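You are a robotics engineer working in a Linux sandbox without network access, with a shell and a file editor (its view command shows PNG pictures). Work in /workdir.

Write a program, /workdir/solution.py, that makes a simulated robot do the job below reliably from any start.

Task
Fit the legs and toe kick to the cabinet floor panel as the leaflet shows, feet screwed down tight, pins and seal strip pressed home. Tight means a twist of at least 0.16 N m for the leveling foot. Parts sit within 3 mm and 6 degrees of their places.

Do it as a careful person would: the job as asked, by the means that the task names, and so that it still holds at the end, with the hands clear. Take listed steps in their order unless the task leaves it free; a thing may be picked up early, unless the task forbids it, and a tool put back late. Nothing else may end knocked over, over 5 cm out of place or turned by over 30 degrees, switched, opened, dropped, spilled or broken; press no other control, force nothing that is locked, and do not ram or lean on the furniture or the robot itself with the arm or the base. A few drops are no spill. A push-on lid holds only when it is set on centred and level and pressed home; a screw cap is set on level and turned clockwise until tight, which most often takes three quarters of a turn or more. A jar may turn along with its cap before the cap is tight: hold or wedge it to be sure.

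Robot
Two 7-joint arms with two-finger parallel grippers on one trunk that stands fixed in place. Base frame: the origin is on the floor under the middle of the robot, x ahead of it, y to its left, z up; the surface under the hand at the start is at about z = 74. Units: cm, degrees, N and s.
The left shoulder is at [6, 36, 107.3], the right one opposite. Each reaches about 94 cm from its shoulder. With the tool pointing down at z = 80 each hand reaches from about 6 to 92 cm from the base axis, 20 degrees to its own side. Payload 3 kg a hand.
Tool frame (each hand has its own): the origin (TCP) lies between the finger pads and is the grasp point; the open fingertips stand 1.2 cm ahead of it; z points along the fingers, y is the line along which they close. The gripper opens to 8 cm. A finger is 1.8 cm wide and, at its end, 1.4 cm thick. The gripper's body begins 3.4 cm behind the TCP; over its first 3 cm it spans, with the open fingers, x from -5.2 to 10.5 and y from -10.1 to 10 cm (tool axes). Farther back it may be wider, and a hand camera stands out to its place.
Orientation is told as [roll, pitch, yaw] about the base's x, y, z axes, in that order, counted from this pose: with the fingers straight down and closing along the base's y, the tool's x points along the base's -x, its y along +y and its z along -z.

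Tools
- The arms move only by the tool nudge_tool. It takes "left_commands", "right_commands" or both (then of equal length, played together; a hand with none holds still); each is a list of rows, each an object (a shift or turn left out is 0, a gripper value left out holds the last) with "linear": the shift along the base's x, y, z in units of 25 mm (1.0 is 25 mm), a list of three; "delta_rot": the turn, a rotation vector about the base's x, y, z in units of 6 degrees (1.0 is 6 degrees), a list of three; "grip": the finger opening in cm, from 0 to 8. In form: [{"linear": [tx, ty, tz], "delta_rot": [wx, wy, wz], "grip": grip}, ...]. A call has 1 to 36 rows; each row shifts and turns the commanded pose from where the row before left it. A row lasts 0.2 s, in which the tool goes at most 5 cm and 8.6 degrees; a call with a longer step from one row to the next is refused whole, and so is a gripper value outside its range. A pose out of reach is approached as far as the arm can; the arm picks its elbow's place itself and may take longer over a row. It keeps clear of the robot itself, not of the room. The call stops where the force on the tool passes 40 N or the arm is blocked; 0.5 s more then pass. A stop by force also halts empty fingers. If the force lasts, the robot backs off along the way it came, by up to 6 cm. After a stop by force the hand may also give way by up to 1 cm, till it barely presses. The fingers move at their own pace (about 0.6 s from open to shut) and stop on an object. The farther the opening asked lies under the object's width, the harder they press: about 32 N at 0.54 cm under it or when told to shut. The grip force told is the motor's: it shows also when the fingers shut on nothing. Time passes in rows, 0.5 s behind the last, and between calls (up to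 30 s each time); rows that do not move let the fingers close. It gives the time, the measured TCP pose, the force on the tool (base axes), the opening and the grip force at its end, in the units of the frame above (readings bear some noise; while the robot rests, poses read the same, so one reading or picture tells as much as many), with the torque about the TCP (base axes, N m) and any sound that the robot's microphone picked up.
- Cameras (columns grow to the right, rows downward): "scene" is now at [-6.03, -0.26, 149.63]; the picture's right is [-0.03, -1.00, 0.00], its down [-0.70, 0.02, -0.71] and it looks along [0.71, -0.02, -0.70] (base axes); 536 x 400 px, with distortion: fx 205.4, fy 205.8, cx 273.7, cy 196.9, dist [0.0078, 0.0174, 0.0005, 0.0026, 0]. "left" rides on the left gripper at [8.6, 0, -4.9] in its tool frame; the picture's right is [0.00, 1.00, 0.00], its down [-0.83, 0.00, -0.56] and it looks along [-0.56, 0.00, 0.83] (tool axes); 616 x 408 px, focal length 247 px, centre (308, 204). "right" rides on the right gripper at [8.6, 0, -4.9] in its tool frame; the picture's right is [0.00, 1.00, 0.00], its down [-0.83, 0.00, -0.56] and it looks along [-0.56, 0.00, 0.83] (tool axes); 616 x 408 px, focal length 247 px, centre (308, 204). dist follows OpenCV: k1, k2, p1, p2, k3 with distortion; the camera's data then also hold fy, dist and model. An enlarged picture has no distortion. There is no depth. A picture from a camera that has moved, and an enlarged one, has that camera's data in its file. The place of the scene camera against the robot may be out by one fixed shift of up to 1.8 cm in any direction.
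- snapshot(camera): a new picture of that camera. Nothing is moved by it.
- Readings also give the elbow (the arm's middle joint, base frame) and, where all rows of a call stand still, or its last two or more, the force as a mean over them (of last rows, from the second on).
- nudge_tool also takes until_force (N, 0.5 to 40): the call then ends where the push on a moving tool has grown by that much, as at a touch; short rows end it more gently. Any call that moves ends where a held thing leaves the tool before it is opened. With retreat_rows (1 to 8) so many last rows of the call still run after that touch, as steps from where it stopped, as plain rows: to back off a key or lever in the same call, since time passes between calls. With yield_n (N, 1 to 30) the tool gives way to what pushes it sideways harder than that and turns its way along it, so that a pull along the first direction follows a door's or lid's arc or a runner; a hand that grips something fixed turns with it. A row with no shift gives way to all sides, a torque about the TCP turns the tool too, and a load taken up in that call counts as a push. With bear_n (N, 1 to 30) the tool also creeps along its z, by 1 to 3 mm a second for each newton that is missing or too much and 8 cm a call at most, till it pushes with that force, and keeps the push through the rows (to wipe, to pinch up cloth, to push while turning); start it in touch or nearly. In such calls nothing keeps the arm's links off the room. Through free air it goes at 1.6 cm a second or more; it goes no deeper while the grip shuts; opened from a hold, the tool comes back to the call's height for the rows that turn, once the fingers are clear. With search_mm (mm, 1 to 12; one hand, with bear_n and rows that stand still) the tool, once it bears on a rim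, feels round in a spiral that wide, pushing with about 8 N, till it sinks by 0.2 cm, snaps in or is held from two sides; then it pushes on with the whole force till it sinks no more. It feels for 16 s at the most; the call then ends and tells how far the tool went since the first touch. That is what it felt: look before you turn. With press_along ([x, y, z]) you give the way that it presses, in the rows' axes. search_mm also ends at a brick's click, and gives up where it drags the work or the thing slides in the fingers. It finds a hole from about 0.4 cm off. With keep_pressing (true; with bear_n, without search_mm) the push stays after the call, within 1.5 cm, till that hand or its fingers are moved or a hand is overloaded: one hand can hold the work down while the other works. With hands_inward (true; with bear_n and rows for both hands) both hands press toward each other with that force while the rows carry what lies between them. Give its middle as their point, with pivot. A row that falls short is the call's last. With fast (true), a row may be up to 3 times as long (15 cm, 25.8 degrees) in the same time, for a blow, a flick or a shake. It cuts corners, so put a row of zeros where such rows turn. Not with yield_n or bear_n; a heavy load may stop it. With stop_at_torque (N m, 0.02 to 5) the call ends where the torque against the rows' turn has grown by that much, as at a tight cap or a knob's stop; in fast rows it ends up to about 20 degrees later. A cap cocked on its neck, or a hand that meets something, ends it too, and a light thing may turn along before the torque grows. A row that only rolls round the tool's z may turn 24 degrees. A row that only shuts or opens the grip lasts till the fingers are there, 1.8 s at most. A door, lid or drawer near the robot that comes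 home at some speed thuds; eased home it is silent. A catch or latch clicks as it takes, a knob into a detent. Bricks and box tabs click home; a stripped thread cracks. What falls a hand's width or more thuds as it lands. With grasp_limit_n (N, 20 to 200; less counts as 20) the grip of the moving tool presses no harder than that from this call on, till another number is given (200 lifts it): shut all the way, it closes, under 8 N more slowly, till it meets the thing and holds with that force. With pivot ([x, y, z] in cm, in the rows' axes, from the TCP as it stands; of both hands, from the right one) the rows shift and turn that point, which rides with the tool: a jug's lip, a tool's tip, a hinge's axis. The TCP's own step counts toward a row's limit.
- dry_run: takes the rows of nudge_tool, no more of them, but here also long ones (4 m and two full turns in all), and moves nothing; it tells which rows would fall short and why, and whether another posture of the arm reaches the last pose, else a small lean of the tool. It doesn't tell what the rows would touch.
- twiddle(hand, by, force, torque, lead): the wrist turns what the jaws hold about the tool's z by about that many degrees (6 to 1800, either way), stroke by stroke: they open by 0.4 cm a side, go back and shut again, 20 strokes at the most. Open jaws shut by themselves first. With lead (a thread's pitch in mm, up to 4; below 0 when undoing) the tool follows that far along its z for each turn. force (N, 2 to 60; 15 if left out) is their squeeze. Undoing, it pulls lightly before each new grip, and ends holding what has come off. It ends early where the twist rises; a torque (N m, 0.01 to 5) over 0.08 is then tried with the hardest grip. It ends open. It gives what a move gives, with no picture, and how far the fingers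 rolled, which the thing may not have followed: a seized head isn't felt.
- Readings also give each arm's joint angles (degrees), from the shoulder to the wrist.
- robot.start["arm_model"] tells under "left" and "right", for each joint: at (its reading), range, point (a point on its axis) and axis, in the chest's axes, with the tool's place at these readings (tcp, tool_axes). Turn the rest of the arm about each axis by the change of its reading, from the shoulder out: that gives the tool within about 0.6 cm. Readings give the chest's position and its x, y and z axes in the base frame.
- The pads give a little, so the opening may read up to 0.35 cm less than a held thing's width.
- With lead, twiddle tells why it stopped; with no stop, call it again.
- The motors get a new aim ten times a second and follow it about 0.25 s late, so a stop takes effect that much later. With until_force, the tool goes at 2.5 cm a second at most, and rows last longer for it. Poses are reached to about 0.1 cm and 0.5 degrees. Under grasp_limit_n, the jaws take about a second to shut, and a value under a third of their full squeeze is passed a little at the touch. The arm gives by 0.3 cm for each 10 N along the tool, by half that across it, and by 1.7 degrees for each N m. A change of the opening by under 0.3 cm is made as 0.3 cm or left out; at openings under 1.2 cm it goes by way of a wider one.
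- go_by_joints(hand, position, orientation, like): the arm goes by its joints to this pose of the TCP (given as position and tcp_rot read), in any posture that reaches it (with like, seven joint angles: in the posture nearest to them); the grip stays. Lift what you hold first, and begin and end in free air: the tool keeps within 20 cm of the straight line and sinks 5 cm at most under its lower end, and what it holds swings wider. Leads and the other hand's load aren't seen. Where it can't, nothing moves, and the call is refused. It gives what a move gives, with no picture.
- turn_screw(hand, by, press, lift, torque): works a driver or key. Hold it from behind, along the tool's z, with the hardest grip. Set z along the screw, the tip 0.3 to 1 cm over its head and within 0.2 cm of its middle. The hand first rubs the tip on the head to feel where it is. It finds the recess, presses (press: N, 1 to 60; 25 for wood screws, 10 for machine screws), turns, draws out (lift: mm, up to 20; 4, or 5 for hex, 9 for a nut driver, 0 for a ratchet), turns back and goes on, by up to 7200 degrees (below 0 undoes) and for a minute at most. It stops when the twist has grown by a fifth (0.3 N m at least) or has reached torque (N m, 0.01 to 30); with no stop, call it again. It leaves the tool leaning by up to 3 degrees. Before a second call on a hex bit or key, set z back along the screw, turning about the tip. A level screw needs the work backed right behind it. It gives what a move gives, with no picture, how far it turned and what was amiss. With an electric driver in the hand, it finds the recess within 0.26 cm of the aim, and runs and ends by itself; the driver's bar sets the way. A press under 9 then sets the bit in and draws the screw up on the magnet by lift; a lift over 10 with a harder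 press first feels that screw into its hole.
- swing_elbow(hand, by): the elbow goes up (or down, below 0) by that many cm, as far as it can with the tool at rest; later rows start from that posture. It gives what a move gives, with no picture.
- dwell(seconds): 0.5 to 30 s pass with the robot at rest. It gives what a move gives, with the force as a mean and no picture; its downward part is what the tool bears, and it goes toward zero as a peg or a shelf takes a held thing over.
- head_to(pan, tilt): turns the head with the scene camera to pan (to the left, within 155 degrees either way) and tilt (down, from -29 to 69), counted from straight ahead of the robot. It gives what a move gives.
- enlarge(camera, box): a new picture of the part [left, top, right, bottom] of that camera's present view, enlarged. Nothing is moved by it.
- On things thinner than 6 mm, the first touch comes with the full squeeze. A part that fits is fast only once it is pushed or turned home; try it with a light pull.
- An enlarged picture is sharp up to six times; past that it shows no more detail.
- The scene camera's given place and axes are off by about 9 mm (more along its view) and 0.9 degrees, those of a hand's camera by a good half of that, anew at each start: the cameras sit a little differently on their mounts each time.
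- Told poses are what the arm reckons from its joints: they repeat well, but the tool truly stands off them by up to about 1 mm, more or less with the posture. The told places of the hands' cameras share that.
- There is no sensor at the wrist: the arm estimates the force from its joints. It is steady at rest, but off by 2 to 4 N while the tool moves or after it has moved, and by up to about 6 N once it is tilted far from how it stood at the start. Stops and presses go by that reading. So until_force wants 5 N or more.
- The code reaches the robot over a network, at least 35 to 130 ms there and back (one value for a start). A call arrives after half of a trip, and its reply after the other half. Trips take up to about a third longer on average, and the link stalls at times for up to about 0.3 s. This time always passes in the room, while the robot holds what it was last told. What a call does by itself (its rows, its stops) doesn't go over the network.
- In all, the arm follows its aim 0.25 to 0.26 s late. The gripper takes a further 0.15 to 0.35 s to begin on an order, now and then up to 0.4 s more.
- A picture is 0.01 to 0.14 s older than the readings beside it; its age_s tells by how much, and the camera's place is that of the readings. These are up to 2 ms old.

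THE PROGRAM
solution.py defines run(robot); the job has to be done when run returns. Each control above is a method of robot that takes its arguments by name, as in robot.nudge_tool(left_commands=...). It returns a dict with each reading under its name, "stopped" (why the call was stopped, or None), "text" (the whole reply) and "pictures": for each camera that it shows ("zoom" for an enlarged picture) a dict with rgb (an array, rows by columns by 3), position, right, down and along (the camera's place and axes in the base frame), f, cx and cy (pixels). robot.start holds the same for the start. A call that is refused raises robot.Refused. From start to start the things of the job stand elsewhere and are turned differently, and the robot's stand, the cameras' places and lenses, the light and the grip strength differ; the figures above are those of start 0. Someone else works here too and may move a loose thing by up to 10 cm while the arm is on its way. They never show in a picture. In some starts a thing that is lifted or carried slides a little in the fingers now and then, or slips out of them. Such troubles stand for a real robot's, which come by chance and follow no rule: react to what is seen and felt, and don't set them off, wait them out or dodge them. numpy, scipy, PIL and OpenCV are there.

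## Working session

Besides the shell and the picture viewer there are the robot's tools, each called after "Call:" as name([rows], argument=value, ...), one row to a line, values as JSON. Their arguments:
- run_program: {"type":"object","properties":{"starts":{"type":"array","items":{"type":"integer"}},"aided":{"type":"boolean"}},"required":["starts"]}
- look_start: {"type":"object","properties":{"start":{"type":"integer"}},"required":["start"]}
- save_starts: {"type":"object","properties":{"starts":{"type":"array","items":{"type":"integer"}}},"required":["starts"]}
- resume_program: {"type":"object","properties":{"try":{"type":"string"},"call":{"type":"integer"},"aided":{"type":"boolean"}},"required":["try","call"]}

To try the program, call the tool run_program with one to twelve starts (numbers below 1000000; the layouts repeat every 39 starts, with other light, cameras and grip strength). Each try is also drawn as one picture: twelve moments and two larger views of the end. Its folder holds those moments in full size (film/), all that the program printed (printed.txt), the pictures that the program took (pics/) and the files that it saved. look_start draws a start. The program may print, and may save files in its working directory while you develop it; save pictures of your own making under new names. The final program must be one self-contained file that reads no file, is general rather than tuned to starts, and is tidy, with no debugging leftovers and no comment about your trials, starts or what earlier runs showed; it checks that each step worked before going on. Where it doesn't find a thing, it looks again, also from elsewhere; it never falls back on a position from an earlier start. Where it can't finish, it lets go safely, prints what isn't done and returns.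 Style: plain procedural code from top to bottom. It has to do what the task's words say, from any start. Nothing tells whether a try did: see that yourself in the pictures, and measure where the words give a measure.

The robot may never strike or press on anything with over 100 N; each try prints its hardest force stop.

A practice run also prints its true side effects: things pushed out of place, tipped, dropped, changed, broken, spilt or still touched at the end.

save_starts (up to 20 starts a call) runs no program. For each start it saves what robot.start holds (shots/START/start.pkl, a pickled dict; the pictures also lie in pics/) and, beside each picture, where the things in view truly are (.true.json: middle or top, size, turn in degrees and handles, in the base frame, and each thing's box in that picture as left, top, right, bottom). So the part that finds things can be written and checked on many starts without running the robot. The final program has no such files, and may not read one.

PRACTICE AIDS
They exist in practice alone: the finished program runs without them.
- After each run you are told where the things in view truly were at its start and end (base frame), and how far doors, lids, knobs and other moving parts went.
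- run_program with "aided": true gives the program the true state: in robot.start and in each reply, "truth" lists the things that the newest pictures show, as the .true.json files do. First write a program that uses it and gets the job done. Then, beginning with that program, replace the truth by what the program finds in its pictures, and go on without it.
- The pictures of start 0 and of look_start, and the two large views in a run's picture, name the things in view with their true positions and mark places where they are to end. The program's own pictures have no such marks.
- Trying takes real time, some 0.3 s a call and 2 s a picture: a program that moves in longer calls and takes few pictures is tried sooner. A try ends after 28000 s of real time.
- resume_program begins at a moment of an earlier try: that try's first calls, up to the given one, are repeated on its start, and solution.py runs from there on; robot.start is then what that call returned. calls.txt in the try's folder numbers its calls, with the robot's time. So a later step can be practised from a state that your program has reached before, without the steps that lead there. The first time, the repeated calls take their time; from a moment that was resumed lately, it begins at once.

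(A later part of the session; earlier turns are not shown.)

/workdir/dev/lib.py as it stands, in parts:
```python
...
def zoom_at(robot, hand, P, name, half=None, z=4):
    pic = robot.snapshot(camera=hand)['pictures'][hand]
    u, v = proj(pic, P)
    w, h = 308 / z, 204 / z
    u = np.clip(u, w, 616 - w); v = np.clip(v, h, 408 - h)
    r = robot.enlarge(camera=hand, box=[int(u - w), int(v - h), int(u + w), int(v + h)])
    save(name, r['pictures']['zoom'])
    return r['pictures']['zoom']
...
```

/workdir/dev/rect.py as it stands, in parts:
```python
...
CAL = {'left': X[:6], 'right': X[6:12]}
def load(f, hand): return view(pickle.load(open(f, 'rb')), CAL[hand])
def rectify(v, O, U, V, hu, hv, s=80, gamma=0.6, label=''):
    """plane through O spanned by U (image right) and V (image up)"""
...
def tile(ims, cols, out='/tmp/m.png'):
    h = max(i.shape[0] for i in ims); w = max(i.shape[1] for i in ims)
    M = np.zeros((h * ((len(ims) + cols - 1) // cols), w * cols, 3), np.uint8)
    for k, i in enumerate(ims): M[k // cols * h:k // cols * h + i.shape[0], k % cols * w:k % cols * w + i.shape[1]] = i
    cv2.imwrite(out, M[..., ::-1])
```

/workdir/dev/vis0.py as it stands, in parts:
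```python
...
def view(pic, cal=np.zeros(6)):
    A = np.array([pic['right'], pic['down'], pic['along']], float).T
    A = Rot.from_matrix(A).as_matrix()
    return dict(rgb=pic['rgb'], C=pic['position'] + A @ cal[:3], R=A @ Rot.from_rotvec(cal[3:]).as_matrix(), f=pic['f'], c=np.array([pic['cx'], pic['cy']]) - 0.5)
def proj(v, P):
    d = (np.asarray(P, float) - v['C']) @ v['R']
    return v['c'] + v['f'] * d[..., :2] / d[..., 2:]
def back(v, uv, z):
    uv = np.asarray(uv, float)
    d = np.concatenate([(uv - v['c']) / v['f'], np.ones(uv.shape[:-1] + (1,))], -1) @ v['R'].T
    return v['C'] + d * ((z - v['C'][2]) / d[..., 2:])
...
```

View /tmp/m.png

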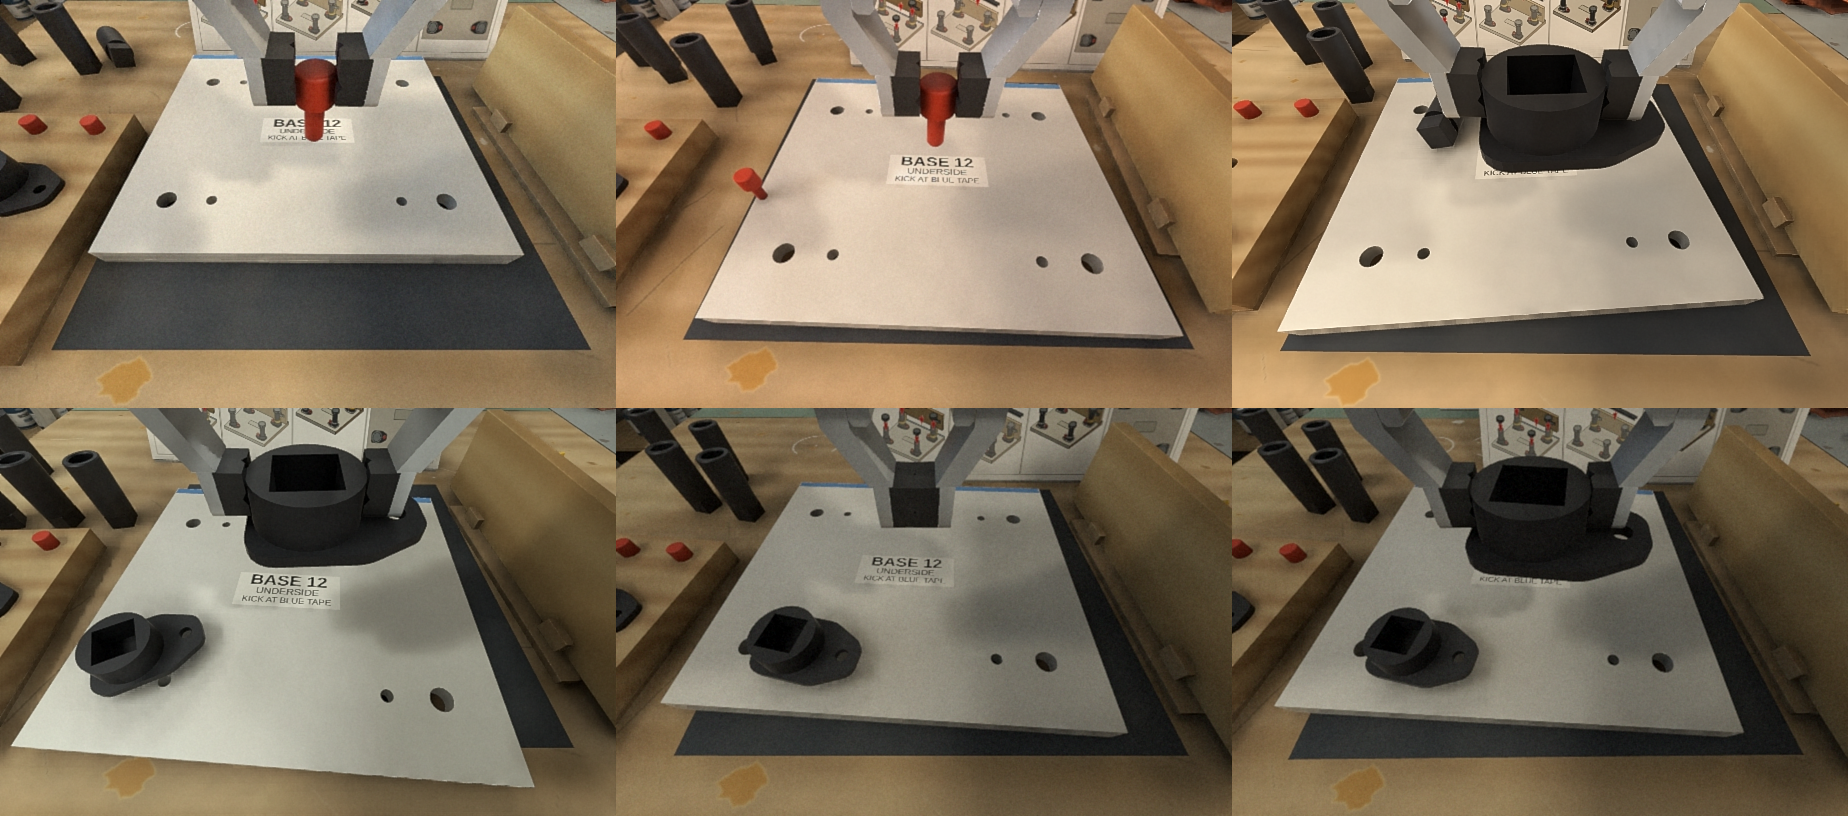

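```bash
cd /workdir/dev
python3 - <<'EOF'
from vis0 import *
import json
def col(v,P,r=1):
    u=proj(v,P); x,y=int(round(u[0])),int(round(u[1]))
    if not(3<x<612 and 3<y<275): return None
    return v['rgb'][y-r:y+r+1,x-r:x+r+1].reshape(-1,3).mean(0)
out={}
for s in range(20):
    d=pickle.load(open(f'../shots/{s}/start.pkl','rb'))
    T=json.load(open(f'../shots/{s}/pics/000_scene.true.json'))['things']
    for h in ('left','right'):
        v=view(d['pictures'][h]); g=v['rgb'].astype(float)
        pan=[t for t in T if 'panel' in t['name']][0]['centre']
        ws=[col(v,[pan[0]+a,pan[1]+b,75.8],2) for a in (-6,4,9) for b in (-4,4)]; ws=[w for w in ws if w is not None and w.min()>90]
        if not ws: continue
        w=np.median(ws,0)
        fing=np.median(g[350:400,60:130].reshape(-1,3),0)
        out.setdefault('white',[]).append(np.r_[w,np.log(w[0]/w[1]),np.log(w[2]/w[1])])
        out.setdefault('p95/white',[]).append([np.percentile(g.mean(2),95)/w.mean()])
        def add(n,c):
            if c is None: return
            c=c/w; out.setdefault(n,[]).append([c.mean(),(c[0]-c[1])/c.sum(),(c[1]-c[2])/c.sum()])
        for t in T:
            c=np.array(t['centre']); a=np.radians(t['yaw'])
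            if 'socket' in t['name']: add('socket',col(v,c+[1.3*np.cos(a),1.3*np.sin(a),0.3]))
            if 'cabinet leg' in t['name']: add('leg',col(v,c))
            if 'pin' in t['name']: add('pin',col(v,c+[0,0,0.9],0))
            if 'foot' in t['name']: add('foot',col(v,c+[0,0,1.7],2)); add('foottray',col(v,c+[4.2,0,0.3],1))
            if 'board' in t['name']: add('board',col(v,c+[0,0,2],1))
        if pan[0]>74.5: add('mat',col(v,[58.5,0,74],2))
        if pan[0]<71: add('mat',col(v,[86.5,0,74],1))
        add('wood',col(v,[80,45,74],2)); add('wood',col(v,[72,-46,74],2))
        m=(g/w); m=m[:275]; sm=m.sum(2); y=((m[...,1]-m[...,2])/(sm+.1)>0.27)&(sm>0.6)
        if y.sum()>100 and h=='right': add('yellow',np.median(g[:275][y],0))
for n,a in out.items():
    a=np.array(a); print(n,len(a)); print('   ',np.percentile(a,[5,25,50,75,95],axis=0).T.round(3).tolist())
EOF
python3 - <<'EOF'
from rect import *
ims=[]
for f,h,z in (('../runs/006_start0/cal_left_10.pkl','left',74),('../runs/008_start0/clip_held.pkl','right',74),('../runs/005_start0/l1.pkl','left',74)):
    v=load(f,h); im=rectify(v,[82,0,z],[0,-1,0],[1,0,0],62,40,s=7,gamma=0.8)
    ims.append(im)
def rec(v,z,s=8):
    a=-np.arange(-62*s,62*s)/s; b=125-np.arange(0,80*s)/s
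    P=np.stack(np.broadcast_arrays(b[:,None],a[None,:],z),-1); uv=proj(v,P).astype(np.float32)
    im=cv2.remap(v['rgb'],uv[...,0],uv[...,1],cv2.INTER_CUBIC)
    for y in range(-60,61,10): cv2.line(im,((62-y)*s,0),((62-y)*s,999),(0,255,255),1); cv2.putText(im,str(y),((62-y)*s+2,12),0,0.4,(255,255,0))
    for x in range(50,125,10): cv2.line(im,(0,(125-x)*s),(9999,(125-x)*s),(0,255,255),1); cv2.putText(im,str(x),(2,(125-x)*s-2),0,0.4,(255,255,0))
    return im
d=pickle.load(open('../shots/0/start.pkl','rb'))
ims=[rec(view(d['pictures']['left'],CAL['left']),74.),rec(view(d['pictures']['right'],CAL['right']),74.),rec(load('../runs/008_start0/foot_held.pkl','right'),74.),rec(load('../runs/007_start0/pin_held.pkl','left'),76.6)]
tile(ims,2)
EOF
```

```text
white 38
    [[142.519, 161.54, 179.62, 198.215, 212.543], [134.39, 153.68, 170.45, 185.095, 200.804], [117.231, 140.075, 151.69, 163.925, 181.404], [-0.002, 0.03, 0.054, 0.071, 0.101], [-0.163, -0.141, -0.119, -0.093, -0.056]]
p95/white 38
    [[0.991, 1.034, 1.06, 1.084, 1.13]]
socket 103
    [[0.098, 0.187, 0.239, 0.272, 0.344], [-0.01, -0.005, 0.0, 0.01, 0.025], [-0.029, -0.02, -0.015, -0.005, 0.011]]
pin 47
    [[0.245, 0.414, 0.591, 0.662, 0.725], [0.097, 0.211, 0.344, 0.376, 0.477], [0.038, 0.051, 0.068, 0.095, 0.152]]
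wood 38
    [[0.535, 0.631, 0.74, 0.913, 0.972], [-0.015, -0.003, 0.044, 0.05, 0.071], [-0.023, -0.011, 0.066, 0.071, 0.086]]
leg 38
    [[0.15, 0.174, 0.188, 0.21, 0.233], [0.017, 0.024, 0.029, 0.035, 0.046], [-0.0, 0.012, 0.022, 0.032, 0.043]]
board 16
    [[0.582, 0.72, 0.786, 0.816, 0.893], [0.058, 0.068, 0.073, 0.076, 0.083], [0.096, 0.103, 0.107, 0.111, 0.116]]
foot 37
    [[0.585, 0.668, 0.696, 0.717, 0.779], [-0.017, -0.016, -0.012, -0.011, 0.002], [-0.025, -0.023, -0.02, -0.016, -0.01]]
foottray 39
    [[0.598, 0.659, 0.715, 0.828, 0.865], [0.044, 0.055, 0.065, 0.076, 0.089], [0.071, 0.081, 0.086, 0.092, 0.098]]
mat 10
    [[0.212, 0.277, 0.292, 0.3, 0.311], [-0.022, -0.019, -0.018, -0.017, -0.013], [-0.031, -0.028, -0.023, -0.021, -0.016]]
yellow 16
    [[0.346, 0.4, 0.462, 0.482, 0.509], [0.115, 0.123, 0.126, 0.131, 0.136], [0.317, 0.324, 0.328, 0.339, 0.344]]
```

View /tmp/m.png

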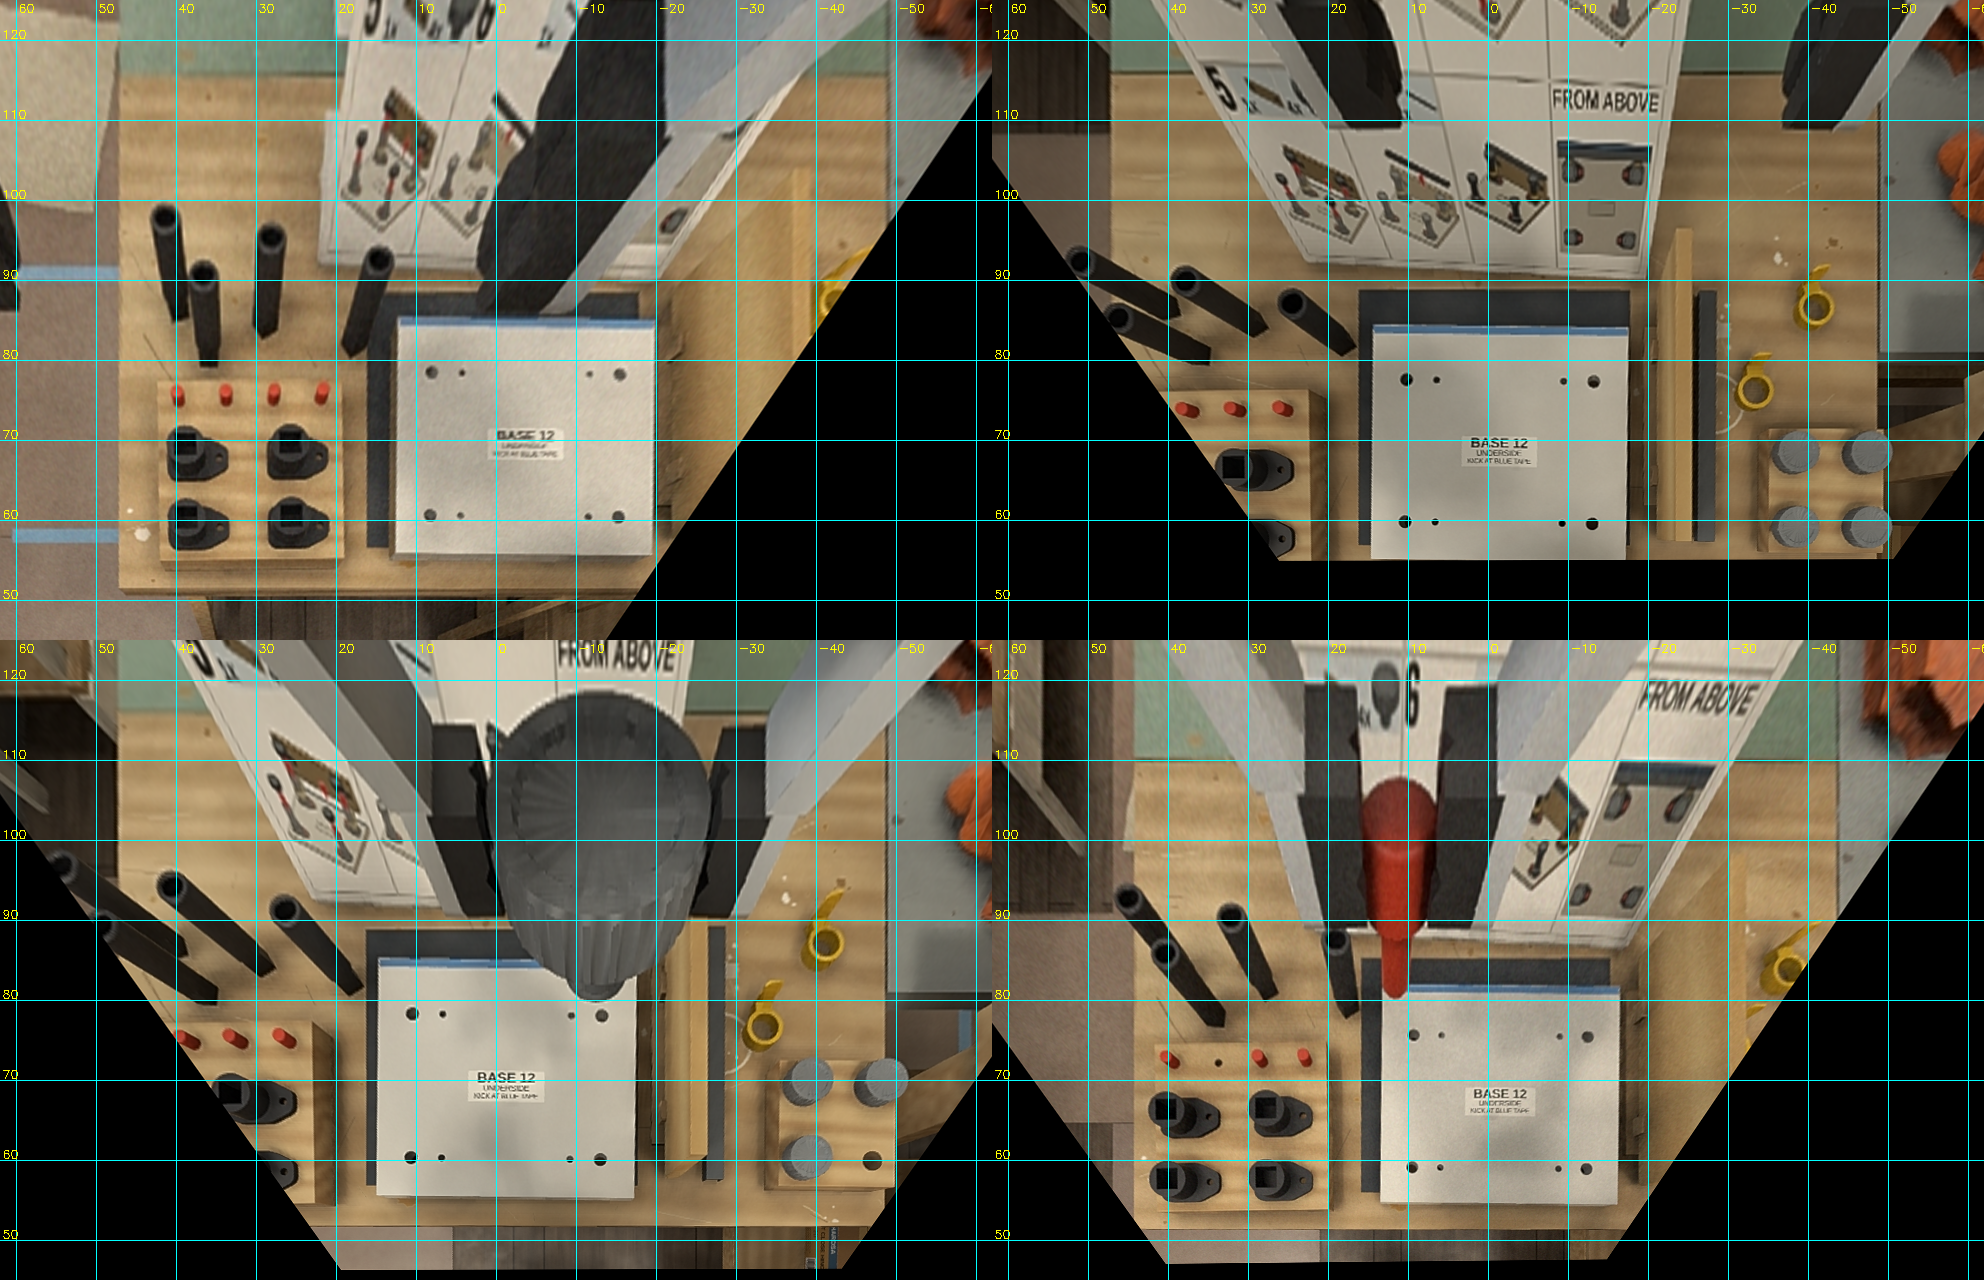

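```bash
cd /workdir && ls && ls dev && cat dev/lib.py && cat dev/vis0.py && cat dev/ba0.py
```

```text
dev
pics
runs
shots
solution.py
start0
ba0.py
cal0.pkl
lib.py
mont.py
rect.py
vis0.py
import numpy as np, cv2, json, pickle
from scipy.spatial.transform import Rotation as Rot
from PIL import Image
R0 = np.diag([-1.0, 1.0, -1.0])
S = {}
def note(r):
    S['last'] = r
    return r
def pose(hand):
    r = S['last']
    return np.array(r[hand + '_position'], float), Rot.from_euler('xyz', r[hand + '_tcp_rot'], degrees=True)
def move(robot, hand, p=None, rpy=None, grip=None, step=4.5, **kw):
    p0, r0 = pose(hand)
    p = p0 if p is None else np.array(p, float)
    r1 = r0 if rpy is None else Rot.from_euler('xyz', rpy, degrees=True)
    rv = np.degrees((r1 * r0.inv()).as_rotvec())
    n = int(max(1, np.ceil(np.linalg.norm(p - p0) / step), np.ceil(np.linalg.norm(rv) / 8)))
    row = {'linear': list((p - p0) / n / 2.5), 'delta_rot': list(rv / n / 6)}
    if grip is not None: row['grip'] = grip
    r = note(robot.nudge_tool(**{hand + '_commands': [row] * n}, **kw))
    if r['stopped']: print('stopped', r['stopped'])
    return r
def save(name, pic):
    Image.fromarray(pic['rgb']).save(name + '.png')
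    pickle.dump(pic, open(name + '.pkl', 'wb'))
def proj(pic, P):
    d = np.asarray(P, float) - pic['position']
    z = d @ pic['along']
    return np.stack([pic['cx'] + pic['f'] * (d @ pic['right']) / z, pic['cy'] + pic['f'] * (d @ pic['down']) / z], -1)
def zoom_at(robot, hand, P, name, half=None, z=4):
    pic = robot.snapshot(camera=hand)['pictures'][hand]
    u, v = proj(pic, P)
    w, h = 308 / z, 204 / z
    u = np.clip(u, w, 616 - w); v = np.clip(v, h, 408 - h)
    r = robot.enlarge(camera=hand, box=[int(u - w), int(v - h), int(u + w), int(v + h)])
    save(name, r['pictures']['zoom'])
    return r['pictures']['zoom']
def shot(robot, hand, name):
    note(robot.dwell(seconds=0.5))
    pic = robot.snapshot(camera=hand)['pictures'][hand]
    pic['reading'] = {k: v for k, v in S['last'].items() if k.startswith(hand)}
    save(name, pic)
def go(robot, hand, p=None, rpy=None, **kw):
    r = move(robot, hand, p, rpy, **kw)
    print(hand, p, r[hand + '_position'], r[hand + '_tcp_rot'], r[hand + '_contact_force'], r[hand + '_opening'], r[hand + '_finger_force'])
    return r
def grip(robot, hand, g, **kw):
    r = note(robot.nudge_tool(**{hand + '_commands': [{'grip': g}]}, **kw))
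    print('grip', r[hand + '_opening'], r[hand + '_finger_force'], r[hand + '_contact_force'])
    return r
import numpy as np, cv2, pickle, glob
from scipy.spatial.transform import Rotation as Rot
from scipy.optimize import least_squares
from scipy.ndimage import map_coordinates, gaussian_filter1d
np.set_printoptions(precision=3,suppress=True,linewidth=200)
def view(pic, cal=np.zeros(6)):
    A = np.array([pic['right'], pic['down'], pic['along']], float).T
    A = Rot.from_matrix(A).as_matrix()
    return dict(rgb=pic['rgb'], C=pic['position'] + A @ cal[:3], R=A @ Rot.from_rotvec(cal[3:]).as_matrix(), f=pic['f'], c=np.array([pic['cx'], pic['cy']]) - 0.5)
def proj(v, P):
    d = (np.asarray(P, float) - v['C']) @ v['R']
    return v['c'] + v['f'] * d[..., :2] / d[..., 2:]
def back(v, uv, z):
    uv = np.asarray(uv, float)
    d = np.concatenate([(uv - v['c']) / v['f'], np.ones(uv.shape[:-1] + (1,))], -1) @ v['R'].T
    return v['C'] + d * ((z - v['C'][2]) / d[..., 2:])
def edges(img, uv, n, rad):
    t = np.arange(-rad - 2, rad + 2.01, 0.5)
    q = uv[:, None] + t[None, :, None] * n[:, None]
    pr = map_coordinates(img, [q[..., 1], q[..., 0]], order=1, mode='nearest')
    g = gaussian_filter1d(pr, 1.5, axis=1, order=1)[:, 3:-3]; t = t[3:-3]
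    k = np.clip(g.argmax(1), 1, len(t) - 2); i = np.arange(len(k))
    a, b, c = g[i, k - 1], g[i, k], g[i, k + 1]
    off = t[k] + 0.5 * np.clip(0.5 * (a - c) / np.minimum(a - 2 * b + c, -1e-9), -1, 1)
    return uv + off[:, None] * n, b
def circle(v, img, c, r, z, rads=(4, 2, 1.5)):
    a = np.linspace(0, 2 * np.pi, 40, endpoint=False); D = np.c_[np.cos(a), np.sin(a), 0 * a]
    c = np.array(c[:2], float)
    for rad in rads:
        P = np.r_[c, z] + r * D; uv = proj(v, P)
        tg = np.roll(uv, -1, 0) - np.roll(uv, 1, 0); n = np.c_[tg[:, 1], -tg[:, 0]]; n /= np.linalg.norm(n, axis=1)[:, None]
        if ((uv - uv.mean(0)) * n).sum() < 0: n = -n
        e, s = edges(img, uv, n, rad)
        Q = back(v, e, z)[:, :2]
        o = least_squares(lambda x: np.linalg.norm(Q - x[:2], axis=1) - x[2], np.r_[c, r], loss='soft_l1', f_scale=0.02)
        c, r = o.x[:2], o.x[2]
    return c, r, np.std(o.fun)
from vis0 import *
fs = sorted(glob.glob('../runs/006_start0/cal_*.pkl'))
obs = []
pics = [pickle.load(open(f, 'rb')) for f in fs]
def blobs(v):
    g = v['rgb'].astype(np.float32).mean(2)
    bg = cv2.morphologyEx(g, cv2.MORPH_CLOSE, np.ones((41, 41), np.uint8))
    n, lab, st, ce = cv2.connectedComponentsWithStats((g < 0.65 * bg).astype(np.uint8))
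    out = []
    for i in range(1, n):
        if st[i, 4] < 12 or st[i, 4] > 3000: continue
        ys, xs = np.nonzero(lab == i); P = back(v, np.c_[xs, ys], 75.8)[:, :2]
        w = np.sqrt(np.abs(np.linalg.eigvalsh(np.cov(P.T)))) * 2
        if w[0] > 0.3 and w[1] < 1.0 and w[0] > 0.75 * w[1]: out.append((P.mean(0), w.mean()))
    return out
v = view(pics[0]); print([(a, round(b, 2)) for a, b in blobs(v)])
H = np.array([[x, y] for x in (-10, 8.5) for y in (-11.4, -8, 8, 11.4)]) + [69, -1.9]
for k, p in enumerate(pics):
    v = view(p); g = v['rgb'].astype(np.float32).mean(2)
    for c, r in blobs(v):
        d = np.linalg.norm(H - c, axis=1); j = d.argmin()
        if d[j] > 1.7: continue
        c, r, e = circle(v, g, c, r, 75.8)
        if e < 0.04: obs.append((k, j, proj(v, np.r_[c, 75.8]), r))
print(len(obs))
def res(x):
    out = []
    vs = [view(p, x[:6] if k < 15 else x[6:12]) for k, p in enumerate(pics)]
    for k, j, uv, r in obs:
        P = np.r_[x[12 + 2 * j:14 + 2 * j], x[28]] + (x[29:32] if k >= 15 else 0)
        out.append(proj(vs[k], P) - uv)
    return np.concatenate(out)
o = least_squares(res, np.r_[np.zeros(12), H.ravel(), 75.8, 0, 0, 0], loss='soft_l1', f_scale=0.3)
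x = o.x
print('cal', x[:3], np.degrees(x[3:6]), x[6:9], np.degrees(x[9:12]), 'z', x[28], 'right off', x[29:32])
Hh = x[12:28].reshape(-1, 2); print(Hh)
e = o.fun.reshape(-1, 2); print('rms', e.std(0))
for k in range(30): print(k, [e[i].round(2).tolist() for i in range(len(obs)) if obs[i][0] == k][:4])
print([np.median([r for k, j, uv, r in obs if j == J]).round(3) for J in range(8)])
ax = (Hh[3] - Hh[0]) + (Hh[7] - Hh[4]); yaw = np.arctan2(ax[1], ax[0]) - np.pi / 2; print(np.degrees(yaw))
print((Hh - [69, -1.9]) @ np.array([[np.cos(yaw), -np.sin(yaw)], [np.sin(yaw), np.cos(yaw)]]))
pickle.dump(x, open('cal0.pkl', 'wb'))
print('--- with lens')
def res2(x):
    out = []
    vs = [view(p, x[:6] if k < 15 else x[6:12]) for k, p in enumerate(pics)]
    for k, j, uv, r in obs:
        P = np.r_[x[12 + 2 * j:14 + 2 * j], x[28]] + (x[29:32] if k >= 15 else 0)
        L = x[32:36] if k < 15 else x[36:40]
        d = (P - vs[k]['C']) @ vs[k]['R']; m = d[:2] / d[2]
        out.append(vs[k]['c'] + L[1:3] + (247 + L[0]) * m * (1 + L[3] * m @ m) - uv)
    return np.concatenate(out)
o = least_squares(res2, np.r_[x, np.zeros(8)], loss='soft_l1', f_scale=0.3); x = o.x
print('cal', x[:3], np.degrees(x[3:6]), x[6:9], np.degrees(x[9:12]), 'z', x[28], 'right off', x[29:32], 'lens', x[32:40], o.fun.std())
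```

```bash
cd /workdir && cat solution.py | tail -80; ls shots/0 shots/0/pics; cat shots/0/pics/*scene*.true.json | head -60; cat dev/rect.py dev/mont.py
```

```text
    return r
def save(name, pic):
    Image.fromarray(pic['rgb']).save(name + '.png')
    pickle.dump(pic, open(name + '.pkl', 'wb'))
def proj(pic, P):
    d = np.asarray(P, float) - pic['position']
    z = d @ pic['along']
    return np.stack([pic['cx'] + pic['f'] * (d @ pic['right']) / z, pic['cy'] + pic['f'] * (d @ pic['down']) / z], -1)
def zoom_at(robot, hand, P, name, half=None, z=4):
    pic = robot.snapshot(camera=hand)['pictures'][hand]
    u, v = proj(pic, P)
    w, h = 308 / z, 204 / z
    u = np.clip(u, w, 616 - w); v = np.clip(v, h, 408 - h)
    r = robot.enlarge(camera=hand, box=[int(u - w), int(v - h), int(u + w), int(v + h)])
    save(name, r['pictures']['zoom'])
    return r['pictures']['zoom']
def shot(robot, hand, name):
    note(robot.dwell(seconds=0.5))
    pic = robot.snapshot(camera=hand)['pictures'][hand]
    pic['reading'] = {k: v for k, v in S['last'].items() if k.startswith(hand)}
    save(name, pic)
def go(robot, hand, p=None, rpy=None, **kw):
    r = move(robot, hand, p, rpy, **kw)
    print(hand, p, r[hand + '_position'], r[hand + '_tcp_rot'], r[hand + '_contact_force'], r[hand + '_opening'], r[hand + '_finger_force'])
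    return r
def grip(robot, hand, g, **kw):
    r = note(robot.nudge_tool(**{hand + '_commands': [{'grip': g}]}, **kw))
    print('grip', r[hand + '_opening'], r[hand + '_finger_force'], r[hand + '_contact_force'])
    return r
def tr(robot, hand):
    r = robot.snapshot(camera=hand)
    return r['truth'], r['pictures'][hand]
def near(T, name, p):
    c = [t for t in T if t['name'] == name]
    return min(c, key=lambda t: np.linalg.norm(np.array(t['centre'][:2]) - p[:2])) if c else None
def run(robot):
    note(robot.start)
    T0 = robot.start['truth']
    move(robot, 'right', [58, -38, 100], [0, 0, 0])
    k = 0
    jobs = [('left', t) for t in T0 if t['name'] in ('leg socket', 'locking pin', 'cabinet leg') and np.hypot(t['centre'][0] - 6, t['centre'][1] - 36) < 79]
    jobs += [('right', t) for t in T0 if t['name'] == 'leveling foot' and t['centre'][1] < -39]
    for hand, t in jobs:
        n = t['name']; k += 1
        z, w = {'leg socket': (78.6, 6), 'locking pin': (77.95, 3), 'cabinet leg': (80.4, 4.2), 'leveling foot': (77.95, 6.2)}[n]
        p = np.array(t['centre'][:2])
        for _ in range(2):
            move(robot, hand, [*p, 90], [0, 0, 0], grip=w)
            T, pic = tr(robot, hand)
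            t2 = near(T, n, np.array(t['centre']))
            if t2 is None: break
            d = np.linalg.norm(np.array(t2['centre']) - t['centre'])
            if d > 0.4: print('MOVED', n, t['centre'], t2['centre'], t2['yaw'], S['last']['time'])
            t = t2; p = np.array(t['centre'][:2])
            if n == 'leg socket':
                a = np.radians(t['yaw']); p = p - 1.15 * np.array([np.cos(a), np.sin(a)])
            if d < 0.4: break
        if t2 is None: print('not seen', n); continue
        move(robot, hand, [*p, z + 3], [0, 0, 0])
        r = move(robot, hand, [*p, z], step=0.6, until_force=10)
        r = note(robot.nudge_tool(**{hand + '_commands': [{'grip': 0}]}))
        w0 = r[hand + '_opening']
        T, pic = tr(robot, hand); save('%02d_a' % k, pic)
        a = near(T, n, p); a0 = np.array(a['centre']) - r[hand + '_position']
        move(robot, hand, [*p, z + 3], step=1)
        move(robot, hand, [*p, 92])
        r = move(robot, hand, [64, 0, 92]) if hand == 'left' else move(robot, hand, [64, -10, 92])
        r = move(robot, hand, [64, 0 if hand == 'left' else -10, 88])
        r = note(robot.dwell(seconds=3))
        T, pic = tr(robot, hand); save('%02d_b' % k, pic)
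        b = near(T, n, np.array(r[hand + '_position']))
        b0 = np.array(b['centre']) - r[hand + '_position'] if b else np.zeros(3)
        print(k, n, 't', r['time'], 'open', w0, r[hand + '_opening'], r[hand + '_finger_force'], 'shift', (b0 - a0).round(2), b and b['tilt'], 'SLIP' if np.linalg.norm(b0 - a0) > 0.2 else '')
        move(robot, hand, [64, 0 if hand == 'left' else -10, 92])
        move(robot, hand, [*p, 92], [0, 0, 0])
        move(robot, hand, [*p, z + 2.5], [0, 0, 0])
        r = move(robot, hand, [*p, z], [0, 0, 0], step=0.4, until_force=8)
        if r[hand + '_opening'] < w0 - 0.3: print('LOST', n, r['time'])
        note(robot.nudge_tool(**{hand + '_commands': [{'grip': w}]}))
        move(robot, hand, [*p, 90])
shots/0:
pics
start.pkl

shots/0/pics:
000_left.json
000_left.png
000_left.true.json
000_right.json
000_right.png
000_right.true.json
000_scene.json
000_scene.png
000_scene.true.json
{"time_s": 0.0, "things": [{"name": "cabinet floor panel", "centre": [69.0, -1.9, 74.9], "size": [30.5, 28.0, 1.8], "yaw": -91.0, "tilt": 0, "foot_top_z": [74.0, 75.8], "box": [244, 179, 308, 220]}, {"name": "leg socket", "centre": [57.3, 36.9, 77.1], "size": [7.1, 4.8, 3.3], "yaw": -89.0, "tilt": 0, "foot_top_z": [75.5, 78.8], "box": [187, 207, 203, 218]}, {"name": "cabinet leg", "centre": [86.1, 39.8, 77.6], "size": [3.2, 3.2, 7.2], "yaw": -75.0, "tilt": 0, "foot_top_z": [74.0, 81.2], "box": [198, 168, 205, 181]}, {"name": "leg socket", "centre": [57.5, 25.4, 77.1], "size": [7.1, 4.8, 3.3], "yaw": -89.0, "tilt": 0, "foot_top_z": [75.5, 78.8], "box": [211, 207, 227, 217]}, {"name": "cabinet leg", "centre": [80.3, 35.9, 77.6], "size": [3.2, 3.2, 7.2], "yaw": -95.0, "tilt": 0, "foot_top_z": [74.0, 81.2], "box": [203, 174, 212, 187]}, {"name": "leg socket", "centre":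 [65.3, 37.0, 77.1], "size": [7.1, 4.8, 3.3], "yaw": -89.0, "tilt": 0, "foot_top_z": [75.5, 78.8], "box": [191, 196, 206, 205]}, {"name": "cabinet leg", "centre": [84.1, 29.0, 77.6], "size": [3.2, 3.2, 7.2], "yaw": -58.0, "tilt": 0, "foot_top_z": [74.0, 81.2], "box": [217, 169, 225, 183]}, {"name": "leg socket", "centre": [65.5, 25.5, 77.1], "size": [7.1, 4.8, 3.3], "yaw": -89.0, "tilt": 0, "foot_top_z": [75.5, 78.8], "box": [214, 195, 229, 205]}, {"name": "cabinet leg", "centre": [81.8, 18.0, 77.6], "size": [3.2, 3.2, 7.2], "yaw": -57.0, "tilt": 0, "foot_top_z": [74.0, 81.2], "box": [236, 172, 243, 186]}, {"name": "toe kick clip", "centre": [76.3, -32.8, 75.7], "size": [4.3, 5.4, 3.4], "yaw": -88.0, "tilt": 0, "foot_top_z": [74.0, 77.4], "box": [328, 182, 337, 193]}, {"name": "toe kick clip", "centre": [86.3, -40.1, 75.7], "size": [4.3, 5.4, 3.4], "yaw": -77.0, "tilt": 0, "foot_top_z": [74.0, 77.4], "box": [337, 170, 346, 181]}, {"name": "toe kick board", "centre": [72.7, -22.1, 78.7], "size": [30.5, 2.4, 8.3], "yaw": 0.0, "tilt": 0, "foot_top_z": [74.6, 82.9], "box": [308, 164, 321, 215]}, {"name": "locking pin", "centre": [72.3, 39.2, 76.3], "size": [1.5, 1.5, 3.0], "yaw": -89.0, "tilt": 0, "foot_top_z": [74.8, 77.8]}, {"name": "leveling foot", "centre": [59.0, -36.2, 76.3], "size": [4.8, 4.8, 3.4], "yaw": -90.0, "tilt": 0, "foot_top_z": [74.6, 78.0], "box": [343, 204, 353, 213]}, {"name": "locking pin", "centre": [72.4, 33.7, 76.3], "size": [1.5, 1.5, 3.0], "yaw": -89.0, "tilt": 0, "foot_top_z": [74.8, 77.8]}, {"name": "leveling foot", "centre": [58.9, -44.4, 76.3], "size": [4.8, 4.8, 3.4], "yaw": -90.0, "tilt": 0, "foot_top_z": [74.6, 78.0], "box": [360, 204, 371, 213]}]}from vis0 import *
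X = pickle.load(open('cal0.pkl', 'rb'))
CAL = {'left': X[:6], 'right': X[6:12]}
def load(f, hand): return view(pickle.load(open(f, 'rb')), CAL[hand])
def rectify(v, O, U, V, hu, hv, s=80, gamma=0.6, label=''):
    """plane through O spanned by U (image right) and V (image up)"""
    a = np.arange(-hu * s, hu * s) / s; b = -np.arange(-hv * s, hv * s) / s
    P = np.array(O, float) + a[None, :, None] * np.array(U, float) + b[:, None, None] * np.array(V, float)
    uv = proj(v, P).astype(np.float32)
    im = cv2.remap(v['rgb'], uv[..., 0], uv[..., 1], cv2.INTER_CUBIC)
    im = (255 * (im / 255.) ** gamma).astype(np.uint8)
    ov = im.copy()
    for k in range(-int(hu), int(hu) + 1):
        x = int(round((k + hu) * s)); cv2.line(ov, (x, 0), (x, 9999), (0, 255, 255) if k else (255, 0, 255), 1)
    for k in range(-int(hv), int(hv) + 1):
        y = int(round((hv - k) * s)); cv2.line(ov, (0, y), (9999, y), (0, 255, 255) if k else (255, 0, 255), 1)
    im = cv2.addWeighted(im, 0.7, ov, 0.3, 0)
    cv2.putText(im, label, (3, 15), 0, 0.5, (255, 255, 255), 1)
    return im
def tile(ims, cols, out='/tmp/m.png'):
    h = max(i.shape[0] for i in ims); w = max(i.shape[1] for i in ims)
    M = np.zeros((h * ((len(ims) + cols - 1) // cols), w * cols, 3), np.uint8)
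    for k, i in enumerate(ims): M[k // cols * h:k // cols * h + i.shape[0], k % cols * w:k % cols * w + i.shape[1]] = i
    cv2.imwrite(out, M[..., ::-1])
import sys, numpy as np
from PIL import Image
# usage: mont.py out cols scale [rot180] files...
out, cols, scale = sys.argv[1], int(sys.argv[2]), float(sys.argv[3])
fs = sys.argv[4:]
rot = False
if fs[0] == 'rot': rot = True; fs = fs[1:]
ims = [Image.open(f).convert('RGB') for f in fs]
if rot: ims = [i.rotate(180) for i in ims]
ims = [i.resize((int(i.width*scale), int(i.height*scale)), Image.LANCZOS) for i in ims]
w = max(i.width for i in ims); h = max(i.height for i in ims)
rows = (len(ims)+cols-1)//cols
M = Image.new('RGB', (w*cols, h*rows))
for k, i in enumerate(ims): M.paste(i, ((k%cols)*w, (k//cols)*h))
M.save(out)
```

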